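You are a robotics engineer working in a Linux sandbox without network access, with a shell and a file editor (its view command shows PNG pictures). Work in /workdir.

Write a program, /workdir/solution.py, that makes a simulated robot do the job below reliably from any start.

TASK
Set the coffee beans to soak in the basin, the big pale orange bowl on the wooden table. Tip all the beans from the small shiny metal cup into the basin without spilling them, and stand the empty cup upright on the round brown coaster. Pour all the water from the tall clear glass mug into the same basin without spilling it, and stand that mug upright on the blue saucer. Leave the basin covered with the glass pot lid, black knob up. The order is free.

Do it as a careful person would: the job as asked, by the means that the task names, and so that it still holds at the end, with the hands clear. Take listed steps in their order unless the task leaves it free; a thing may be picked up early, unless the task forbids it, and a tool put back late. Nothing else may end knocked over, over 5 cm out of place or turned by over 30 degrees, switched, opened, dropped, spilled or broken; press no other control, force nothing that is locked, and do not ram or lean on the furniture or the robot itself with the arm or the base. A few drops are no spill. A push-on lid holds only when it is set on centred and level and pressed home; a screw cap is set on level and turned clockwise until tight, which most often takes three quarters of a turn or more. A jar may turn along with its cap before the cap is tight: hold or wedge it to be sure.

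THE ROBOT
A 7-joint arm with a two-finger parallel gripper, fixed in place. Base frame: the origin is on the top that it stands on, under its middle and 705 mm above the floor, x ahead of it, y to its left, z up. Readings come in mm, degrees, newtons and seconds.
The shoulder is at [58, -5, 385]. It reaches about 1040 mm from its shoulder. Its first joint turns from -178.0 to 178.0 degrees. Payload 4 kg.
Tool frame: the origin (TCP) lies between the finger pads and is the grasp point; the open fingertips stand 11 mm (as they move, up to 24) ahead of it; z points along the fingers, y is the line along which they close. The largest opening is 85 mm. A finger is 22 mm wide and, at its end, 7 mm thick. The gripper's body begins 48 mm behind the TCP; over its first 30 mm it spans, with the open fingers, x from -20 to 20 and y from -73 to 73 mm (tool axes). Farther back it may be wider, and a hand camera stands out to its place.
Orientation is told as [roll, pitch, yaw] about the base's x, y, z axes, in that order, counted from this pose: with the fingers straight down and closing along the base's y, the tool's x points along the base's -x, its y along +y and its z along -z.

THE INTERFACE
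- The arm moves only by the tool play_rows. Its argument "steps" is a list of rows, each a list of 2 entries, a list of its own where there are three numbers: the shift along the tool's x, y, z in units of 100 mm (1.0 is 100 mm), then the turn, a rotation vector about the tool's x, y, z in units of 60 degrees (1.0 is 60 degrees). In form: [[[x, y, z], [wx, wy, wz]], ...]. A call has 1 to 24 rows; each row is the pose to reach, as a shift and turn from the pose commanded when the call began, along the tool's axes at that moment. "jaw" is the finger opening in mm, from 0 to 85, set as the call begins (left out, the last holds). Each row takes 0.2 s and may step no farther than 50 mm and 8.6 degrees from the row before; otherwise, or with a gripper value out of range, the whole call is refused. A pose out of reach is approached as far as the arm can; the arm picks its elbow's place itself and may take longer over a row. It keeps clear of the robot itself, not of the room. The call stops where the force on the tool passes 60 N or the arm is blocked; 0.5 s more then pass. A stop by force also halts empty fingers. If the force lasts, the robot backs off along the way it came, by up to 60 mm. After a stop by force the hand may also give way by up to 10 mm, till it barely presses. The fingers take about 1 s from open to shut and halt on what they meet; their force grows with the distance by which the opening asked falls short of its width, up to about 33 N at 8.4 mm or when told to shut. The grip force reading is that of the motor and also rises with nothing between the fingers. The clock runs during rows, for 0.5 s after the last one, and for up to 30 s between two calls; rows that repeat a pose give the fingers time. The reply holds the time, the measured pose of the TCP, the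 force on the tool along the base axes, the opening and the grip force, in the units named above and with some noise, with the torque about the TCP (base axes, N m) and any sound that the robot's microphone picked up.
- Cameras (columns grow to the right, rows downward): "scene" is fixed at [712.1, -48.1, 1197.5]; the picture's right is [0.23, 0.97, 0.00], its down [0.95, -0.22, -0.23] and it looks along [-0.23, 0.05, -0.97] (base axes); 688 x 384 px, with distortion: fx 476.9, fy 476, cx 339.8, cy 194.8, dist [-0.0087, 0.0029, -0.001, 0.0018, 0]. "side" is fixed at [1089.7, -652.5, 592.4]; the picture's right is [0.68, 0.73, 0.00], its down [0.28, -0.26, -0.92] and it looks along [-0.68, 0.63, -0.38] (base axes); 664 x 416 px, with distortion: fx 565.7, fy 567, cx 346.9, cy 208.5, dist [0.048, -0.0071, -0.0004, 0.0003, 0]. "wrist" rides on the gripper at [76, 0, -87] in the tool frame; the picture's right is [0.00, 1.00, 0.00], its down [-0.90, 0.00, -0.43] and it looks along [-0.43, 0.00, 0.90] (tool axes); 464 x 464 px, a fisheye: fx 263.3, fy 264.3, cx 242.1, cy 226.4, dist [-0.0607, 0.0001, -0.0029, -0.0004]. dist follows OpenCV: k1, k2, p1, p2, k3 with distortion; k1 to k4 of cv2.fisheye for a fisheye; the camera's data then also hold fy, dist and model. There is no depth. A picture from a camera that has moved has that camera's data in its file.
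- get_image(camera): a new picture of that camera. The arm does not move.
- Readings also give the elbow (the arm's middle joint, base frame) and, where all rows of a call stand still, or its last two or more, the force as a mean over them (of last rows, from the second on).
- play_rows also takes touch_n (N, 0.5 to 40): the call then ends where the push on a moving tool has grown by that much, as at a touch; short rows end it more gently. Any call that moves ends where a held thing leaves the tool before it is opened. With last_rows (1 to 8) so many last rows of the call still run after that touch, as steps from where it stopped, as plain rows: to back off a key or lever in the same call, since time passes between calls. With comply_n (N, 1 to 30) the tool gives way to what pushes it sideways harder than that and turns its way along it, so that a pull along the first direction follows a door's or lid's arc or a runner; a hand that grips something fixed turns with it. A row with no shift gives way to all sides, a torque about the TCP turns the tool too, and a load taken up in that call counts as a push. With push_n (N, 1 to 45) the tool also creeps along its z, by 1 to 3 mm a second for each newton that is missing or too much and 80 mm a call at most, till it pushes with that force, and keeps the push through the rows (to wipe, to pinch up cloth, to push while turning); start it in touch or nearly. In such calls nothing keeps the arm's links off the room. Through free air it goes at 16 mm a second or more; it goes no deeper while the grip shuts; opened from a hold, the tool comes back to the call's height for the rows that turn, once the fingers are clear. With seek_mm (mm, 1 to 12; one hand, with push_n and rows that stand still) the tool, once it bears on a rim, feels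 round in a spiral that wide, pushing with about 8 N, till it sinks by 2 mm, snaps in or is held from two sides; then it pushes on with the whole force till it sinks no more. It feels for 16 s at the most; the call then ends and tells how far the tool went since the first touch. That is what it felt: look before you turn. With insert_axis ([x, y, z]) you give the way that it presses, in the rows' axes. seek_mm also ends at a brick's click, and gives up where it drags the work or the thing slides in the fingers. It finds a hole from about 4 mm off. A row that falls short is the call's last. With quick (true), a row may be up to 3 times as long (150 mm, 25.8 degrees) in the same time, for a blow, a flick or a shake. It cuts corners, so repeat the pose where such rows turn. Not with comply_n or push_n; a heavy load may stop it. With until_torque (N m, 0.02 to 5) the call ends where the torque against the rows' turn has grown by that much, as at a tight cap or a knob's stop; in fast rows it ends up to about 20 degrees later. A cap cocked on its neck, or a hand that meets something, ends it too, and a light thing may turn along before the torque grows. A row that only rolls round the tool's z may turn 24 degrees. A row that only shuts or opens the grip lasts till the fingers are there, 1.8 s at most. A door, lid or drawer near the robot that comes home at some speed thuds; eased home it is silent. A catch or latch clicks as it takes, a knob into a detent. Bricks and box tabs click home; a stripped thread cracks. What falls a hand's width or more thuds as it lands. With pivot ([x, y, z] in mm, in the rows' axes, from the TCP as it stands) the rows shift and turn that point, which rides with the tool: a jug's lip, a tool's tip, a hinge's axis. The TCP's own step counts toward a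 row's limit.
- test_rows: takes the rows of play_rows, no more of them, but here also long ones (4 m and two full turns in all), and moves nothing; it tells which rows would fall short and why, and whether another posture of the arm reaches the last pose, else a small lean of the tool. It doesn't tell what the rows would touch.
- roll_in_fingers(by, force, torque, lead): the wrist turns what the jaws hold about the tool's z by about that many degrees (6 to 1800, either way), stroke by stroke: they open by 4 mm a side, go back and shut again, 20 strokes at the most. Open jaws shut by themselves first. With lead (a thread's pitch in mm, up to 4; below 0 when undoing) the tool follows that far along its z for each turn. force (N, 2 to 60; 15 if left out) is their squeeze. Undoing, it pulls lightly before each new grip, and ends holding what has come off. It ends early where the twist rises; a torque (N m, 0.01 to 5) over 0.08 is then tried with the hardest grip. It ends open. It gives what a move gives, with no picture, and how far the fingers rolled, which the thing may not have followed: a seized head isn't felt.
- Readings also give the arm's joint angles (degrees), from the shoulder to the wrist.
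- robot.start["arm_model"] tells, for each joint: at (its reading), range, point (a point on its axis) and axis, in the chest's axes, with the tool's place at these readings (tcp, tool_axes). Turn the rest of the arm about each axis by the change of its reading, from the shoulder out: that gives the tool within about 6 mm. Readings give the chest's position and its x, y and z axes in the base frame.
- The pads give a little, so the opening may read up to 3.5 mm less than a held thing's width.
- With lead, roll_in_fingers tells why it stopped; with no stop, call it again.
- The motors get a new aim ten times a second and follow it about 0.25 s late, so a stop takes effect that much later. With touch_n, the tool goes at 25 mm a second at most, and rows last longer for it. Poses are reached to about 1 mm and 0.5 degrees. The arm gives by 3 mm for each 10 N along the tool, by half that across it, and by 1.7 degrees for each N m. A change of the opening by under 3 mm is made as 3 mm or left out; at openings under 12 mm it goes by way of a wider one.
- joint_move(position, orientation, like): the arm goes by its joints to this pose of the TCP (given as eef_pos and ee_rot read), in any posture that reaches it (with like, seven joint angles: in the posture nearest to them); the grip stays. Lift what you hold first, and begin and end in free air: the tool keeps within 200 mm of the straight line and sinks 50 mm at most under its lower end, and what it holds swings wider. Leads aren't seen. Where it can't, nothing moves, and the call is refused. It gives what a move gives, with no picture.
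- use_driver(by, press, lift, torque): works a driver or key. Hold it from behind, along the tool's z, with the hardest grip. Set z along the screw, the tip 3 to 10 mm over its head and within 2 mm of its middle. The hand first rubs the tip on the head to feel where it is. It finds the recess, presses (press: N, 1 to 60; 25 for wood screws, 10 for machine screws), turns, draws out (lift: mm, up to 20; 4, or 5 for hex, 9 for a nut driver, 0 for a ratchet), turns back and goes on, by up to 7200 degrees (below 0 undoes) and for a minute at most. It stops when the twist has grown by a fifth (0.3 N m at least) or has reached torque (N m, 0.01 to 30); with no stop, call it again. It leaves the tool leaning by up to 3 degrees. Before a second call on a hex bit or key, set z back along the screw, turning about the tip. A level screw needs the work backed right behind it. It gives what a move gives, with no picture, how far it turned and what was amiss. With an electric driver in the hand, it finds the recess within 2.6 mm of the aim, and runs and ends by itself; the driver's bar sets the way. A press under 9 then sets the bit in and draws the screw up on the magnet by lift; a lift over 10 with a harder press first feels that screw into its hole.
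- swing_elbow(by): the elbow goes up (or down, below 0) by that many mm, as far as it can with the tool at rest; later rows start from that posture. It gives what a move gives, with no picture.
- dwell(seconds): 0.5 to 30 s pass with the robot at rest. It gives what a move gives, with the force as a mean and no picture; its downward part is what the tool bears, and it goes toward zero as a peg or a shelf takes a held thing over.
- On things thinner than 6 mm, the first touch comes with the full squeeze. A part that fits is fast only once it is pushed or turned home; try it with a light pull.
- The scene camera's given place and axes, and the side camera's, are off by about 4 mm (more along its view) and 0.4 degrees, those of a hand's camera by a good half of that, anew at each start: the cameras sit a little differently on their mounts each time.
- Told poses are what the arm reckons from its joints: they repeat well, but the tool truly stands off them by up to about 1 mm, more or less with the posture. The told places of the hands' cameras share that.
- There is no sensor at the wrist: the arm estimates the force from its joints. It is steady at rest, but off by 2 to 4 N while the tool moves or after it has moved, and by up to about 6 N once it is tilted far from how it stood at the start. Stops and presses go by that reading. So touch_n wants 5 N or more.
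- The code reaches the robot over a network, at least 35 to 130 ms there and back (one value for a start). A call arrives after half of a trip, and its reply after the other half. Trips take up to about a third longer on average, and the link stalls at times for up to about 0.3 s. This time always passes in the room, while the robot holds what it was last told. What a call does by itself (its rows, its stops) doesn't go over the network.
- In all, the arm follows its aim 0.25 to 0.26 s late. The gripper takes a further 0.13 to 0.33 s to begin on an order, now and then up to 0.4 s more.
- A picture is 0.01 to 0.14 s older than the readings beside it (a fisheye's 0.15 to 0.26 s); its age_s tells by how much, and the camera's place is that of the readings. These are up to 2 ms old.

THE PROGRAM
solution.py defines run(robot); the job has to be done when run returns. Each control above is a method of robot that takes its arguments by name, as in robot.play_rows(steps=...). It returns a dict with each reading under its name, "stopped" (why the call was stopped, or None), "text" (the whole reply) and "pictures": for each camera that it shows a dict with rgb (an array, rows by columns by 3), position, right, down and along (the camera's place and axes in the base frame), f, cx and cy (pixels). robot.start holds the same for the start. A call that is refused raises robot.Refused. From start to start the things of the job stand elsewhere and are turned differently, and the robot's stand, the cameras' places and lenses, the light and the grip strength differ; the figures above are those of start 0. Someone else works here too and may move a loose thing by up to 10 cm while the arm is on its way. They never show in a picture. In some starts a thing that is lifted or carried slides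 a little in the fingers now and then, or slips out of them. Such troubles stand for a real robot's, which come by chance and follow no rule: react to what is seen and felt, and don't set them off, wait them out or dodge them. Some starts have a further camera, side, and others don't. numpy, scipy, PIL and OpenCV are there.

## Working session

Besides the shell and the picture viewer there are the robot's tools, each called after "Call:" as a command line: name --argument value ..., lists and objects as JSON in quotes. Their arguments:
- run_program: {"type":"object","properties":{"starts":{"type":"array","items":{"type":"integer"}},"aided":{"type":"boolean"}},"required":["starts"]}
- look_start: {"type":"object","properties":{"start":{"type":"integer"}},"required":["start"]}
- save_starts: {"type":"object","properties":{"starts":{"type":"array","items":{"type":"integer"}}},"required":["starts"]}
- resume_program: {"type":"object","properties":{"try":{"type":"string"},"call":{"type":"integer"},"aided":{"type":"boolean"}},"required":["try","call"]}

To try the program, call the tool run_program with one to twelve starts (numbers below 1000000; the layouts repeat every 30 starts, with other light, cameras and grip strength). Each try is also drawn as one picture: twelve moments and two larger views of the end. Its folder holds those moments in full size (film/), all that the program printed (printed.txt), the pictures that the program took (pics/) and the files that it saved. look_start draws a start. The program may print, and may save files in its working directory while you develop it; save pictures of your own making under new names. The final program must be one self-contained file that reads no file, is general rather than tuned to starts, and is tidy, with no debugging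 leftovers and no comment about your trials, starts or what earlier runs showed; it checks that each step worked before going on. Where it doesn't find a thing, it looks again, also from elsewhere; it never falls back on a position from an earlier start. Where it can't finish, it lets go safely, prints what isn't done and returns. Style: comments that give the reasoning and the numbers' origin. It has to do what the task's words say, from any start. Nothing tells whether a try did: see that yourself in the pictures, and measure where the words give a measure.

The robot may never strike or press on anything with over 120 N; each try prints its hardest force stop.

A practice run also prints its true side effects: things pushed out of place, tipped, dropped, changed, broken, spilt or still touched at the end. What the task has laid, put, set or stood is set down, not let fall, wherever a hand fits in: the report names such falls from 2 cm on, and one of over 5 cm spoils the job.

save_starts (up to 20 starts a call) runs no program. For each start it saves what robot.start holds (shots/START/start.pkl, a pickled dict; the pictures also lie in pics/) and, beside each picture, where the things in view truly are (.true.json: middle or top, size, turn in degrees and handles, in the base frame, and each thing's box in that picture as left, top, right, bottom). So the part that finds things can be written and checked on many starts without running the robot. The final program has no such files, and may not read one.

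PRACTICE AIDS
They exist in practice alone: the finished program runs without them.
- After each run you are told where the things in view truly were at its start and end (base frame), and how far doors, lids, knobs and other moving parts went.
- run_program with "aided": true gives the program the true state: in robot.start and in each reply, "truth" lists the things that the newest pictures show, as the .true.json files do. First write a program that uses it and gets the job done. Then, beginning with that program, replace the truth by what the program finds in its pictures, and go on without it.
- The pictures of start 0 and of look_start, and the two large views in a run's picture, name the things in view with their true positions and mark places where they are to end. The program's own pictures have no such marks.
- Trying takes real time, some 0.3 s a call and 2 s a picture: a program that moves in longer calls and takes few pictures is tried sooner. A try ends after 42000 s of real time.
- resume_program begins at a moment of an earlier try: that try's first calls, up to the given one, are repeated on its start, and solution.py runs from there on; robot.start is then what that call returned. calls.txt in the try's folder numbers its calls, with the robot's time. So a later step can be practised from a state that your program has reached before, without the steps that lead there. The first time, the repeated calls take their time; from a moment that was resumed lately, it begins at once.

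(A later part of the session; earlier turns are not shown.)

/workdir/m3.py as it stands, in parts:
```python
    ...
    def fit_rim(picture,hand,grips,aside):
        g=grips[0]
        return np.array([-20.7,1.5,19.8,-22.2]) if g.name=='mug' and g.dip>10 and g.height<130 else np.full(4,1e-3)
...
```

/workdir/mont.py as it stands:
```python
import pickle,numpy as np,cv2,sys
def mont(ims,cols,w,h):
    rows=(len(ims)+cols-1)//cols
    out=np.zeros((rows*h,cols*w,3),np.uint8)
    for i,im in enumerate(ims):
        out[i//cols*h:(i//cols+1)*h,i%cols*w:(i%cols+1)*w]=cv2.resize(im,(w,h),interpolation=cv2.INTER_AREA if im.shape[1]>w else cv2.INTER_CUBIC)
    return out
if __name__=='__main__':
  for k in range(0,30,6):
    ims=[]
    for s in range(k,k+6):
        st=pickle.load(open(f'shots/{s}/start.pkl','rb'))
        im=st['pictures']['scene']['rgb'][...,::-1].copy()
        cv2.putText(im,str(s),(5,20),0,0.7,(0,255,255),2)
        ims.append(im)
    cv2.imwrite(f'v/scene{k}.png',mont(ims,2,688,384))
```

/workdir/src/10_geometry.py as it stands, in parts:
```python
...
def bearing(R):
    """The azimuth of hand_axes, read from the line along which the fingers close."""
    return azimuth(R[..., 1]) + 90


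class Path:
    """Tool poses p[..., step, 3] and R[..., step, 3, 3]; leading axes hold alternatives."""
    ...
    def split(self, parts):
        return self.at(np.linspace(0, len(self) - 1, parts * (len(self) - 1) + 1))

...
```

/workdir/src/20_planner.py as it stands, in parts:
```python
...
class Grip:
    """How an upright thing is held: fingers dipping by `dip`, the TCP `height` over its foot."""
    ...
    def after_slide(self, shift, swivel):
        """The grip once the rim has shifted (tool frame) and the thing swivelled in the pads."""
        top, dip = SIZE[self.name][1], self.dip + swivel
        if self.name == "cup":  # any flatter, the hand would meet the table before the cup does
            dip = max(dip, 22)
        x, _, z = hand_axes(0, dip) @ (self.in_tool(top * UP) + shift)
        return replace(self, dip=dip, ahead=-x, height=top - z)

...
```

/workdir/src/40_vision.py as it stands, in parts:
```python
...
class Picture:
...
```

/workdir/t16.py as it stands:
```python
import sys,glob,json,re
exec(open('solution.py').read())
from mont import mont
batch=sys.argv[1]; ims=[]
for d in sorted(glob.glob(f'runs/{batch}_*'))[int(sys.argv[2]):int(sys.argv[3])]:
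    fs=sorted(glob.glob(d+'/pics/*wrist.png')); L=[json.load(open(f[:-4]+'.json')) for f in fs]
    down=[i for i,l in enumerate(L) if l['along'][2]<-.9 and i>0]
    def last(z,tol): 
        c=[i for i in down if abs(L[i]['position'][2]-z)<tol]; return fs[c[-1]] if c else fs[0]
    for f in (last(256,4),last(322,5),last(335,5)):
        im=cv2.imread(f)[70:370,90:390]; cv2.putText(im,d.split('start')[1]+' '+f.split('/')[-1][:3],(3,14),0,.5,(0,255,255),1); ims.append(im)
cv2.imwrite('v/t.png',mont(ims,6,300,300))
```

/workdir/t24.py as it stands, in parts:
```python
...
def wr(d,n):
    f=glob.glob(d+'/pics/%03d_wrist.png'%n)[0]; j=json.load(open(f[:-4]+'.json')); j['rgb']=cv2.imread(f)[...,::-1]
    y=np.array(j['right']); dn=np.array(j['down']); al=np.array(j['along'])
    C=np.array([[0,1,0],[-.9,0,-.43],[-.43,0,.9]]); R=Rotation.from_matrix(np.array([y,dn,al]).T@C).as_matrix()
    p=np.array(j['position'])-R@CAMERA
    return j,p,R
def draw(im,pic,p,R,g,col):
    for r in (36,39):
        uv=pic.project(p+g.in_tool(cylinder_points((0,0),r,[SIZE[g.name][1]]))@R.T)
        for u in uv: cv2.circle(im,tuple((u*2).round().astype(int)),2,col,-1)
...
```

View /workdir/v/t.png

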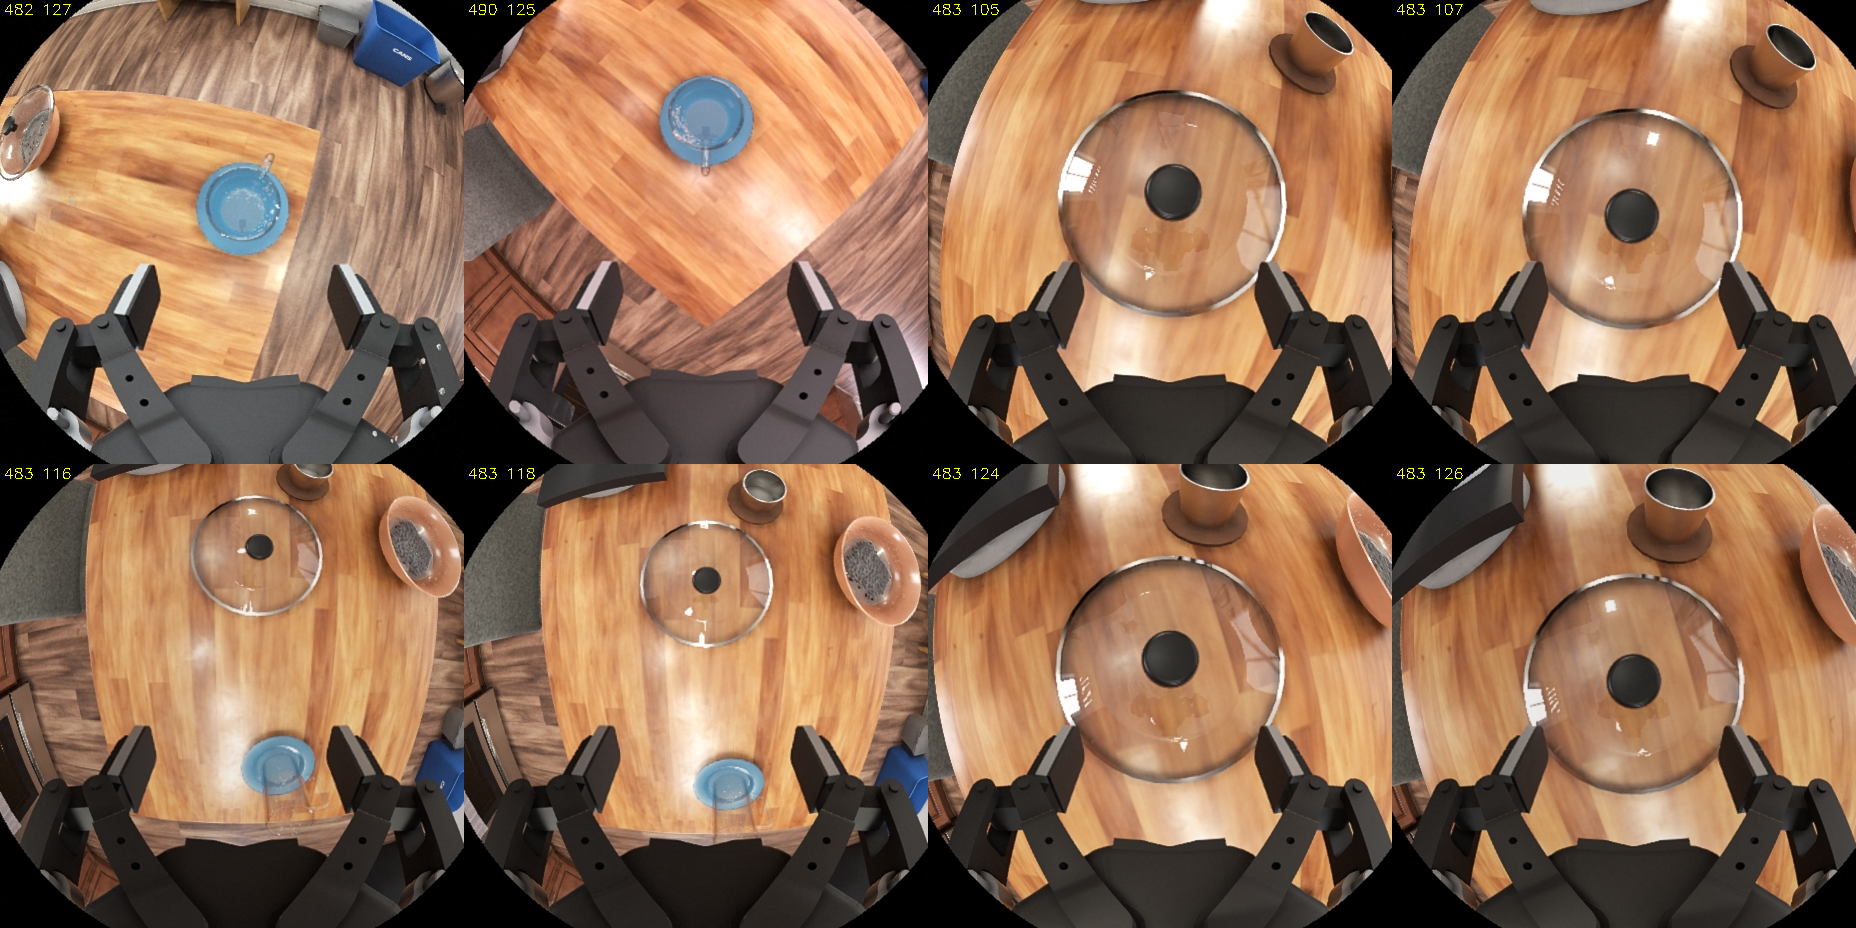

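Call:
run_program --starts '[492,493,494,495,496,497,498,499,500,501,502,503]'

```text
start 492: the program ran to its end; ended at 240 s after 100 calls; force stops 0; side effects: none; picture: runs/023_start492/film.png
truly, at the start (base frame, mm): cup of coffee beans middle [451.0, -163.0, 35.0], turned -13.0 degrees; popcorn bowl middle [372.0, -330.0, 43.0], turned -93.0 degrees; cork coaster middle [293.0, 163.0, 3.0], turned -138.0 degrees; glass mug middle [512.0, -723.0, 75.0], turned -39.0 degrees; saucer middle [249.0, -685.0, 8.0], turned 61.0 degrees; glass pot lid middle [150.0, -300.0, 28.0], turned -90.0 degrees
truly, at the end (base frame, mm): cup of coffee beans middle [294.0, 163.0, 41.0], turned -44.0 degrees; popcorn bowl middle [372.0, -330.0, 43.0], turned -93.0 degrees; cork coaster middle [293.0, 163.0, 3.0], turned -138.0 degrees; glass mug middle [268.0, -687.0, 80.0], turned -8.0 degrees; saucer middle [249.0, -685.0, 8.0], turned 61.0 degrees; glass pot lid middle [371.0, -328.0, 114.0], turned -90.0 degrees
truly, parts that move: coffee mill drawer slides from 0 (shut) to 75 (open) mm: 0 at the start, 0 to 0 on the way, 0 at the end; coffee mill crank turns from 0 (shut) to 360 (open) degrees: 0 at the start, 0 to 0 on the way, 0 at the end

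start 493: the program ran to its end; ended at 236 s after 98 calls; force stops 0; side effects: none; picture: runs/023_start493/film.png
truly, at the start (base frame, mm): cup of coffee beans middle [406.0, -118.0, 35.0], turned -2.0 degrees; popcorn bowl middle [434.0, -316.0, 43.0], turned -119.0 degrees; cork coaster middle [454.0, -4.0, 3.0], turned 40.0 degrees; glass mug middle [419.0, -667.0, 75.0], turned -92.0 degrees; saucer middle [123.0, -768.0, 8.0], turned -122.0 degrees; glass pot lid middle [150.0, -350.0, 28.0], turned -90.0 degrees
truly, at the end (base frame, mm): cup of coffee beans middle [454.0, -4.0, 41.0], turned 18.0 degrees; popcorn bowl middle [434.0, -316.0, 43.0], turned -119.0 degrees; cork coaster middle [454.0, -4.0, 3.0], turned 40.0 degrees; glass mug middle [115.0, -790.0, 80.0], turned -115.0 degrees; saucer middle [123.0, -768.0, 8.0], turned -122.0 degrees; glass pot lid middle [433.0, -315.0, 114.0], turned -90.0 degrees
truly, parts that move: coffee mill drawer slides from 0 (shut) to 75 (open) mm: 0 at the start, 0 to 0 on the way, 0 at the end

start 494: the program ran to its end; ended at 245 s after 104 calls; force stops 0; side effects: none; picture: runs/023_start494/film.png
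truly, at the start (base frame, mm): cup of coffee beans middle [397.0, -211.0, 35.0], turned -14.0 degrees; popcorn bowl middle [478.0, -372.0, 43.0], turned -174.0 degrees; cork coaster middle [432.0, 74.0, 3.0], turned -24.0 degrees; glass mug middle [461.0, -570.0, 75.0], turned -114.0 degrees; saucer middle [77.0, -705.0, 8.0], turned -49.0 degrees; glass pot lid middle [150.0, -350.0, 28.0], turned -90.0 degrees
truly, at the end (base frame, mm): cup of coffee beans middle [431.0, 72.0, 41.0], turned -6.0 degrees; popcorn bowl middle [478.0, -372.0, 43.0], turned -174.0 degrees; cork coaster middle [432.0, 74.0, 3.0], turned -24.0 degrees; glass mug middle [57.0, -705.0, 80.0], turned 162.0 degrees; saucer middle [77.0, -705.0, 8.0], turned -49.0 degrees; glass pot lid middle [478.0, -373.0, 114.0], turned -90.0 degrees
truly, parts that move: coffee mill drawer slides from 0 (shut) to 75 (open) mm: 0 at the start, 0 to 0 on the way, 0 at the end

start 495: the program ran to its end; ended at 225 s after 100 calls; force stops 0; side effects: none; picture: runs/023_start495/film.png
truly, at the start (base frame, mm): cup of coffee beans middle [370.0, -203.0, 35.0], turned -177.0 degrees; popcorn bowl middle [404.0, -417.0, 43.0], turned -173.0 degrees; cork coaster middle [508.0, 36.0, 3.0], turned 25.0 degrees; glass mug middle [525.0, -809.0, 75.0], turned -86.0 degrees; saucer middle [206.0, -626.0, 8.0], turned -74.0 degrees; glass pot lid middle [150.0, -350.0, 28.0], turned -90.0 degrees
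truly, at the end (base frame, mm): cup of coffee beans middle [509.0, 37.0, 41.0], turned -132.0 degrees; popcorn bowl middle [404.0, -417.0, 43.0], turned -173.0 degrees; cork coaster middle [508.0, 36.0, 3.0], turned 25.0 degrees; glass mug middle [204.0, -646.0, 80.0], turned -101.0 degrees; saucer middle [206.0, -626.0, 8.0], turned -74.0 degrees; glass pot lid middle [405.0, -416.0, 114.0], turned -90.0 degrees
truly, parts that move: coffee mill drawer slides from 0 (shut) to 75 (open) mm: 0 at the start, 0 to 0 on the way, 0 at the end

start 496: the program ran to its end; ended at 264 s after 115 calls; force stops 0; side effects: none; picture: runs/023_start496/film.png
truly, at the start (base frame, mm): cup of coffee beans middle [382.0, -100.0, 35.0], turned 146.0 degrees; popcorn bowl middle [446.0, -283.0, 43.0], turned -6.0 degrees; cork coaster middle [391.0, 104.0, 3.0], turned -146.0 degrees; glass mug middle [477.0, -515.0, 75.0], turned 161.0 degrees; saucer middle [59.0, -606.0, 8.0], turned 37.0 degrees; glass pot lid middle [150.0, -300.0, 28.0], turned -90.0 degrees
truly, at the end (base frame, mm): cup of coffee beans middle [391.0, 104.0, 41.0], turned 161.0 degrees; popcorn bowl middle [446.0, -283.0, 43.0], turned -6.0 degrees; cork coaster middle [391.0, 104.0, 3.0], turned -146.0 degrees; glass mug middle [48.0, -593.0, 80.0], turned 129.0 degrees; saucer middle [59.0, -606.0, 8.0], turned 37.0 degrees; glass pot lid middle [446.0, -282.0, 114.0], turned -90.0 degrees
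truly, parts that move: coffee mill drawer slides from 0 (shut) to 75 (open) mm: 0 at the start, 0 to 0 on the way, 0 at the end; coffee mill crank turns from 0 (shut) to 360 (open) degrees: 0 at the start, 0 to 0 on the way, 0 at the end
Setback: the fingers missed the lid.

start 497: the program ran to its end; ended at 299 s after 133 calls; force stops 0; side effects: none; picture: runs/023_start497/film.png
truly, at the start (base frame, mm): cup of coffee beans middle [319.0, 40.0, 35.0], turned 149.0 degrees; popcorn bowl middle [487.0, -287.0, 43.0], turned -78.0 degrees; cork coaster middle [466.0, 7.0, 3.0], turned 129.0 degrees; glass mug middle [389.0, -822.0, 75.0], turned -113.0 degrees; saucer middle [129.0, -676.0, 8.0], turned -169.0 degrees; glass pot lid middle [150.0, -350.0, 28.0], turned -90.0 degrees
truly, at the end (base frame, mm): cup of coffee beans middle [466.0, 7.0, 41.0], turned 102.0 degrees; popcorn bowl middle [487.0, -287.0, 43.0], turned -78.0 degrees; cork coaster middle [466.0, 7.0, 3.0], turned 129.0 degrees; glass mug middle [109.0, -681.0, 80.0], turned -164.0 degrees; saucer middle [129.0, -676.0, 8.0], turned -169.0 degrees; glass pot lid middle [486.0, -288.0, 114.0], turned -90.0 degrees
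truly, parts that move: coffee mill crank turns from 0 (shut) to 360 (open) degrees: 0 at the start, 0 to 0 on the way, 0 at the end; coffee mill drawer slides from 0 (shut) to 75 (open) mm: 0 at the start, 0 to 0 on the way, 0 at the end; kitchen scale tare button slides from 0 (shut) to 2 (open) mm: -0 at the start, -0 to -0 on the way, -0 at the end
Setback: the mug is not where it was.
Setback: nothing bears the mug.

start 498: the program ran to its end; ended at 260 s after 109 calls; force stops 0; side effects: none; picture: runs/023_start498/film.png
truly, at the start (base frame, mm): cup of coffee beans middle [428.0, -217.0, 35.0], turned 49.0 degrees; popcorn bowl middle [419.0, -484.0, 43.0], turned 35.0 degrees; cork coaster middle [455.0, -3.0, 3.0], turned -2.0 degrees; glass mug middle [334.0, -780.0, 75.0], turned 103.0 degrees; saucer middle [136.0, -702.0, 8.0], turned -68.0 degrees; glass pot lid middle [150.0, -350.0, 28.0], turned -90.0 degrees
truly, at the end (base frame, mm): cup of coffee beans middle [454.0, -4.0, 41.0], turned 78.0 degrees; popcorn bowl middle [419.0, -484.0, 43.0], turned 35.0 degrees; cork coaster middle [455.0, -3.0, 3.0], turned -2.0 degrees; glass mug middle [153.0, -715.0, 80.0], turned -32.0 degrees; saucer middle [136.0, -702.0, 8.0], turned -68.0 degrees; glass pot lid middle [421.0, -486.0, 114.0], turned -105.0 degrees

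start 499: the program ran to its end; ended at 238 s after 99 calls; force stops 0; side effects: none; picture: runs/023_start499/film.png
truly, at the start (base frame, mm): cup of coffee beans middle [446.0, -60.0, 35.0], turned 127.0 degrees; popcorn bowl middle [459.0, -370.0, 43.0], turned 84.0 degrees; cork coaster middle [488.0, 47.0, 3.0], turned -91.0 degrees; glass mug middle [348.0, -563.0, 75.0], turned -17.0 degrees; saucer middle [414.0, -721.0, 8.0], turned 176.0 degrees; glass pot lid middle [270.0, -124.0, 28.0], turned -86.0 degrees
truly, at the end (base frame, mm): cup of coffee beans middle [487.0, 47.0, 41.0], turned 143.0 degrees; popcorn bowl middle [459.0, -370.0, 43.0], turned 84.0 degrees; cork coaster middle [488.0, 47.0, 3.0], turned -91.0 degrees; glass mug middle [424.0, -736.0, 80.0], turned -63.0 degrees; saucer middle [414.0, -721.0, 8.0], turned 176.0 degrees; glass pot lid middle [458.0, -370.0, 114.0], turned -41.0 degrees
truly, parts that move: coffee mill drawer slides from 0 (shut) to 75 (open) mm: 0 at the start, 0 to 0 on the way, 0 at the end

start 500: the program ran to its end; ended at 258 s after 102 calls; force stops 0; side effects: none; picture: runs/023_start500/film.png
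truly, at the start (base frame, mm): cup of coffee beans middle [428.0, -61.0, 35.0], turned -69.0 degrees; popcorn bowl middle [466.0, -336.0, 43.0], turned 13.0 degrees; cork coaster middle [304.0, -6.0, 3.0], turned 29.0 degrees; glass mug middle [305.0, -546.0, 75.0], turned 53.0 degrees; saucer middle [100.0, -548.0, 8.0], turned -9.0 degrees; glass pot lid middle [150.0, -300.0, 28.0], turned -90.0 degrees
truly, at the end (base frame, mm): cup of coffee beans middle [302.0, -7.0, 41.0], turned -8.0 degrees; popcorn bowl middle [466.0, -336.0, 43.0], turned 13.0 degrees; cork coaster middle [304.0, -6.0, 3.0], turned 29.0 degrees; glass mug middle [101.0, -566.0, 80.0], turned -82.0 degrees; saucer middle [100.0, -548.0, 8.0], turned -9.0 degrees; glass pot lid middle [465.0, -336.0, 114.0], turned -90.0 degrees

start 501: the program ran to its end; ended at 266 s after 114 calls; force stops 0; side effects: none; picture: runs/023_start501/film.png
truly, at the start (base frame, mm): cup of coffee beans middle [513.0, 42.0, 35.0], turned -143.0 degrees; popcorn bowl middle [458.0, -390.0, 43.0], turned 169.0 degrees; cork coaster middle [388.0, 82.0, 3.0], turned 39.0 degrees; glass mug middle [418.0, -629.0, 75.0], turned -53.0 degrees; saucer middle [212.0, -696.0, 8.0], turned -50.0 degrees; glass pot lid middle [150.0, -350.0, 28.0], turned -90.0 degrees
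truly, at the end (base frame, mm): cup of coffee beans middle [389.0, 79.0, 41.0], turned 156.0 degrees; popcorn bowl middle [458.0, -390.0, 43.0], turned 169.0 degrees; cork coaster middle [388.0, 82.0, 3.0], turned 39.0 degrees; glass mug middle [211.0, -717.0, 80.0], turned -101.0 degrees; saucer middle [212.0, -696.0, 8.0], turned -50.0 degrees; glass pot lid middle [457.0, -387.0, 114.0], turned -90.0 degrees
truly, parts that move: coffee mill drawer slides from 0 (shut) to 75 (open) mm: 0 at the start, 0 to 0 on the way, 0 at the end; coffee mill crank turns from 0 (shut) to 360 (open) degrees: 0 at the start, 0 to 0 on the way, 0 at the end
Setback: nothing bears the mug.

start 502: the program ran to its end; ended at 235 s after 98 calls; force stops 0; side effects: none; picture: runs/023_start502/film.png
truly, at the start (base frame, mm): cup of coffee beans middle [463.0, -5.0, 35.0], turned -11.0 degrees; popcorn bowl middle [394.0, -402.0, 43.0], turned -86.0 degrees; cork coaster middle [470.0, -131.0, 3.0], turned -68.0 degrees; glass mug middle [331.0, -759.0, 75.0], turned -135.0 degrees; saucer middle [73.0, -727.0, 8.0], turned -69.0 degrees; glass pot lid middle [150.0, -350.0, 28.0], turned -90.0 degrees
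truly, at the end (base frame, mm): cup of coffee beans middle [468.0, -132.0, 41.0], turned -56.0 degrees; popcorn bowl middle [394.0, -402.0, 43.0], turned -86.0 degrees; cork coaster middle [470.0, -131.0, 3.0], turned -68.0 degrees; glass mug middle [57.0, -741.0, 80.0], turned -143.0 degrees; saucer middle [73.0, -727.0, 8.0], turned -69.0 degrees; glass pot lid middle [395.0, -401.0, 114.0], turned -90.0 degrees

start 503: the program ran to its end; ended at 235 s after 97 calls; force stops 0; side effects: none; picture: runs/023_start503/film.png
truly, at the start (base frame, mm): cup of coffee beans middle [352.0, 34.0, 35.0], turned 59.0 degrees; popcorn bowl middle [426.0, -365.0, 43.0], turned -25.0 degrees; cork coaster middle [276.0, -132.0, 3.0], turned -59.0 degrees; glass mug middle [377.0, -783.0, 75.0], turned -109.0 degrees; saucer middle [171.0, -727.0, 8.0], turned 111.0 degrees; glass pot lid middle [150.0, -350.0, 28.0], turned -90.0 degrees
truly, at the end (base frame, mm): cup of coffee beans middle [275.0, -130.0, 41.0], turned 49.0 degrees; popcorn bowl middle [426.0, -365.0, 43.0], turned -25.0 degrees; cork coaster middle [276.0, -132.0, 3.0], turned -59.0 degrees; glass mug middle [178.0, -742.0, 80.0], turned -82.0 degrees; saucer middle [171.0, -727.0, 8.0], turned 111.0 degrees; glass pot lid middle [426.0, -363.0, 114.0], turned -90.0 degrees
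truly, parts that move: coffee mill drawer slides from 0 (shut) to 75 (open) mm: 0 at the start, 0 to 0 on the way, 0 at the end
```

```bash
cd /workdir && python3 t16.py 023 0 6 && cp v/t.png v/a.png && python3 t16.py 023 6 12 && cp v/t.png v/b.png; cat > t31.py <<'E'
from t24 import *
d=sys.argv[1]; shift=None
for f in sorted(glob.glob(d+'/pics/*wrist.png')):
    n=int(f.split('/')[-1][:3]); j,p,R=wr(d,n); dip=np.degrees(np.arcsin(-R[2,2])); print(n,p.round(1),'dip %.0f az %.0f roll %.0f'%(dip,bearing(R),np.degrees(np.arcsin(R[2,1]))))
E
python3 t31.py runs/023_start497 | sed -n '10,60p'; echo; python3 t31.py runs/023_start501 | sed -n '10,60p'
```

```text
45 [ 473.3 -306.6  179.7] dip 15 az 60 roll 0
52 [446.9 -69.  194.6] dip 80 az 75 roll 0
56 [464.9   8.3  78.9] dip 35 az 75 roll -0
61 [447.1 -59.9  99.1] dip 35 az 75 roll -0
63 [461.4  -3.  142.1] dip 45 az 75 roll -0
68 [ -3.4 389.5 217.7] dip 45 az 212 roll -0
79 [ 374.9 -756.5  320. ] dip 65 az -60 roll -0
83 [ 390.4 -793.3  215.2] dip 45 az -54 roll -0
85 [ 347.6 -736.   104.2] dip 18 az -54 roll 0
90 [ 384.8 -773.9  198.2] dip 18 az -54 roll 0
95 [ 397.8 -373.9  229.8] dip 63 az 45 roll 0
99 [ 459.2 -387.4  174.8] dip 56 az 55 roll 22
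104 [ 468.2 -351.9  171.8] dip 34 az 91 roll 26
110 [  92.1 -525.1  226.8] dip 63 az -75 roll 0
114 [ 126.8 -674.2  112.3] dip 18 az -75 roll 0
122 [ 128.3 -676.9  261.6] dip 18 az -75 roll 0
126 [ 235.5 -565.9  228.1] dip 63 az 225 roll 0
129 [ 127.8 -672.5  113. ] dip 18 az 255 roll -0
134 [ 150.  -593.6  107.9] dip 18 az 255 roll -0
136 [ 132.  -660.8  222.1] dip 45 az 255 roll 0
140 [ 152.  -399.3  126.4] dip 65 az 90 roll 0
142 [ 148.7 -383.9  135.6] dip 65 az 90 roll -0
147 [ 150.  -348.3  179.6] dip 65 az 90 roll -0
150 [ 486.9 -285.   180.5] dip 65 az 90 roll 0
152 [ 484.3 -285.3  174.4] dip 65 az 90 roll -0
158 [ 484.  -337.3  211.9] dip 65 az 90 roll -0
160 [  81.7 -646.1  320.9] dip 65 az -30 roll -0

41 [366.9 162.5 196. ] dip 80 az -75 roll -0
45 [389.2  81.6  79.5] dip 35 az 255 roll 0
50 [406.7 148.6  98.7] dip 35 az 255 roll -0
52 [392.3  93.  141.3] dip 45 az 255 roll 0
60 [ 397.5 -611.   214.8] dip 45 az -24 roll -0
63 [ 329.5 -579.2  104.1] dip 18 az -24 roll 0
68 [ 405.4 -611.9  197.3] dip 18 az -24 roll -0
73 [ 332.3 -425.3  230.5] dip 63 az 15 roll 0
77 [ 355.  -413.9  174.1] dip 56 az -5 roll 23
82 [ 390.5 -404.   171.9] dip 34 az 31 roll 26
88 [ 165.4 -545.5  228.9] dip 63 az -75 roll 0
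92 [ 213.9 -696.9  113. ] dip 18 az -75 roll 0
100 [ 212.1 -698.6  255. ] dip 18 az -75 roll -0
104 [ 105.4 -588.5  227.8] dip 63 az -45 roll -0
107 [ 213.3 -696.5  112.3] dip 18 az -75 roll -0
112 [ 191.6 -618.2  111.2] dip 18 az -75 roll 0
114 [ 211.1 -684.9  223.6] dip 45 az -75 roll -0
119 [ 118.2 -392.2  126.3] dip 65 az 60 roll 0
122 [ 130.6 -374.8  135.2] dip 65 az 60 roll 0
126 [ 149.2 -343.5  178.6] dip 65 az 60 roll -0
130 [ 458.  -386.5  178.7] dip 65 az 60 roll -0
132 [ 455.3 -387.8  173.9] dip 65 az 60 roll -0
137 [ 429.4 -433.6  212.4] dip 65 az 60 roll 0
140 [ 168.9 -670.5  319.7] dip 65 az -30 roll 0
```

View /workdir/v/a.png

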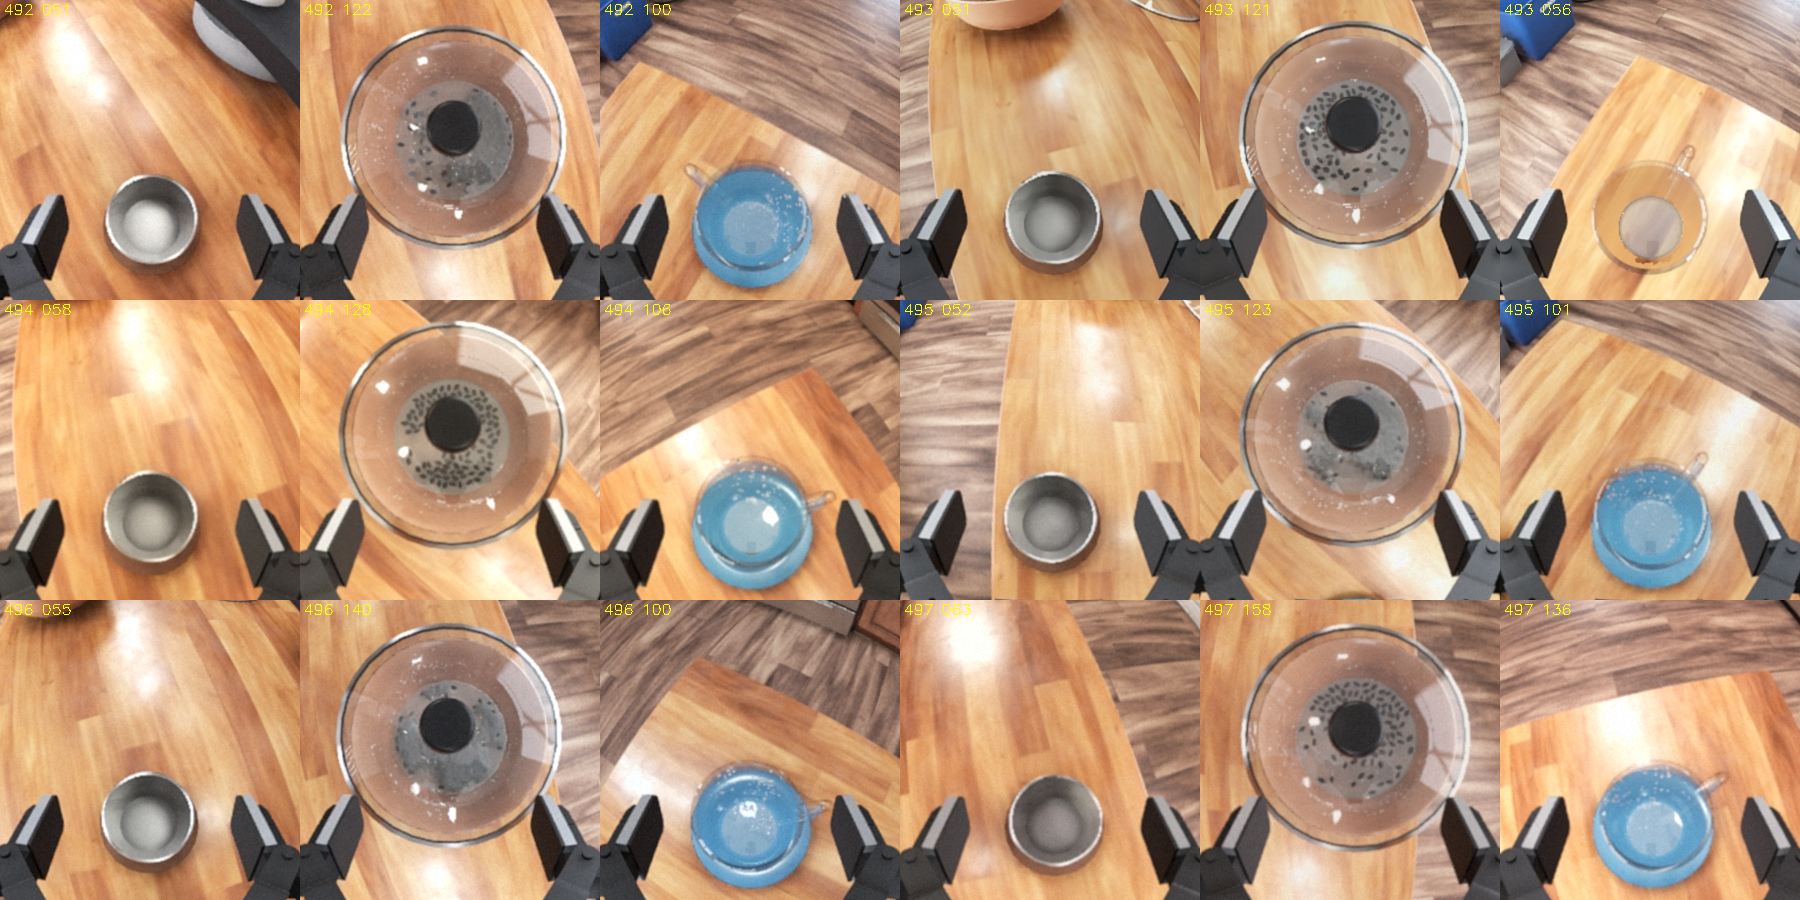

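View /workdir/v/b.png

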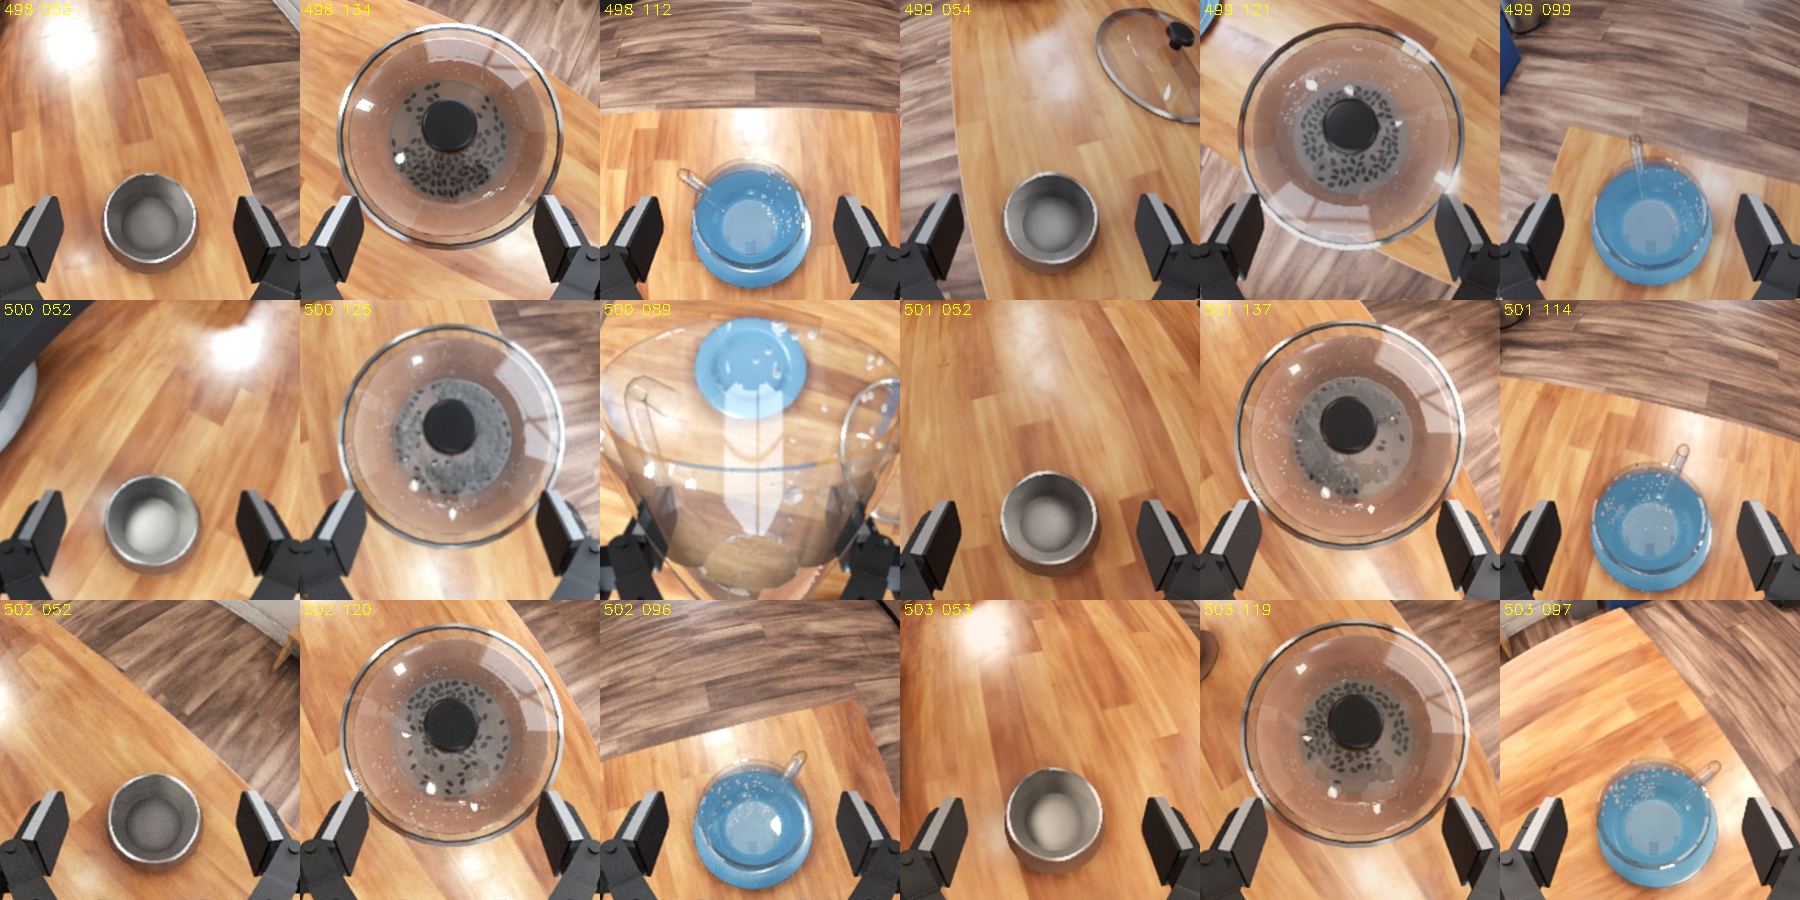

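```bash
cd /workdir && cat > t32.py <<'E'
from t24 import *
def calib(d):
    for f in sorted(glob.glob(d+'/pics/*wrist.png'))[:12]:
        j,p,R=wr(d,int(f.split('/')[-1][:3]))
        if abs(p[2]-42)<3:
            dip=np.degrees(np.arcsin(-R[2,2])); return -fit_rim(Picture(j),Path(p,R),[Grip('cup',round(dip/5)*5,42)],8)[:3]
if __name__=='__main__':
  ims=[]
  for d,ns in (('runs/023_start497',(90,95,99,104,110,114,122,129)),('runs/023_start501',(68,73,77,82,88,92,100,107))):
    shift=calib(d); print(d,shift); g=g0=Grip('mug',18,76)
    for n in ns:
        j,p,R=wr(d,n); pic=Picture(j,R@shift); r=fit_rim(pic,Path(p,R),[g,g0],2); sw=r[3]*(abs(r[3])>5)
        if sw or np.linalg.norm(r[:3])>4: g=g.after_slide(r[:3],sw)
        print(n,r,'dip %.0f h %.0f ahead %.0f'%(g.dip,g.height,g.ahead),flush=True)
        if n in ns[5:7]:
            im=cv2.resize(np.ascontiguousarray(j['rgb'][...,::-1]),None,fx=2,fy=2,interpolation=cv2.INTER_CUBIC); draw(im,pic,p,R,g,(0,0,255)); ims.append(im[100:800,:])
  cv2.imwrite('v/t.png',mont(ims,2,928,700))
E
python3 t32.py; sed -n '86,112p' runs/023_start497/calls.txt | paste -sd'|'; sed -n '68,92p' runs/023_start501/calls.txt | paste -sd'|'
```

```text
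runs/023_start497 [ 0.4 -1.4  0.9]
90 [ 1.8 -0.6  0.1  1.7] dip 18 h 76 ahead 0
95 [ 1.5  0.  -0.4  0.2] dip 18 h 76 ahead 0
99 [ 1.9 -0.6 -0.1  1.2] dip 18 h 76 ahead 0
104 [ 2.2  1.5 -0.8  0. ] dip 18 h 76 ahead 0
110 [ 2.2 -0.6 -0.8  1.2] dip 18 h 76 ahead 0
114 [-21.8   0.   22.7 -21. ] dip -3 h 101 ahead 3
122 [ 23.3   0.  -23.   21. ] dip 18 h 74 ahead -0
129 [ 0.8  0.6 -0.4  0.7] dip 18 h 74 ahead -0
runs/023_start501 [-0.8  2.   3.1]
68 [ 1.9 -0.6 -0.9  1.7] dip 18 h 76 ahead 0
73 [ 0.8  0.  -0.4  0.4] dip 18 h 76 ahead 0
77 [ 0.8  1.1 -0.5  0. ] dip 18 h 76 ahead 0
82 [ 1.5  0.  -0.8  1.1] dip 18 h 76 ahead 0
88 [ 1.5  1.5 -1.6  0.5] dip 18 h 76 ahead 0
92 [ 0.8  1.5 -1.2 -0.7] dip 18 h 76 ahead 0
100 [ 1.5  0.  -0.4  1.8] dip 18 h 76 ahead 0
107 [ 0.8  1.5 -1.6 -1.2] dip 18 h 76 ahead 0
86 215.9 s play_rows|87 215.9 s get_image|88 220.7 s play_rows|89 222.7 s play_rows|90 222.7 s get_image|91 226.5 s play_rows|92 231.2 s play_rows|93 233.2 s play_rows|94 235.5 s play_rows|95 237.3 s play_rows|96 237.3 s get_image|97 237.5 s get_image|98 237.6 s test_rows|99 240.5 s play_rows|100 243.2 s play_rows|101 243.3 s get_image|102 246.2 s play_rows|103 248.2 s play_rows|104 248.2 s get_image|105 252.2 s play_rows|106 255.3 s play_rows|107 257.4 s play_rows|108 257.5 s get_image|109 259.9 s play_rows|110 259.9 s get_image|111 260.0 s get_image|112 264.8 s joint_move
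68 180.5 s play_rows|69 183.3 s play_rows|70 183.4 s get_image|71 187.6 s play_rows|72 192.4 s play_rows|73 194.5 s play_rows|74 197.0 s play_rows|75 199.8 s play_rows|76 199.9 s get_image|77 200.2 s get_image|78 200.4 s test_rows|79 202.0 s play_rows|80 204.8 s play_rows|81 205.0 s get_image|82 208.0 s play_rows|83 210.2 s play_rows|84 210.3 s get_image|85 214.1 s play_rows|86 216.6 s play_rows|87 218.8 s play_rows|88 218.9 s get_image|89 221.6 s play_rows|90 221.8 s get_image|91 221.9 s get_image|92 227.8 s joint_move
```

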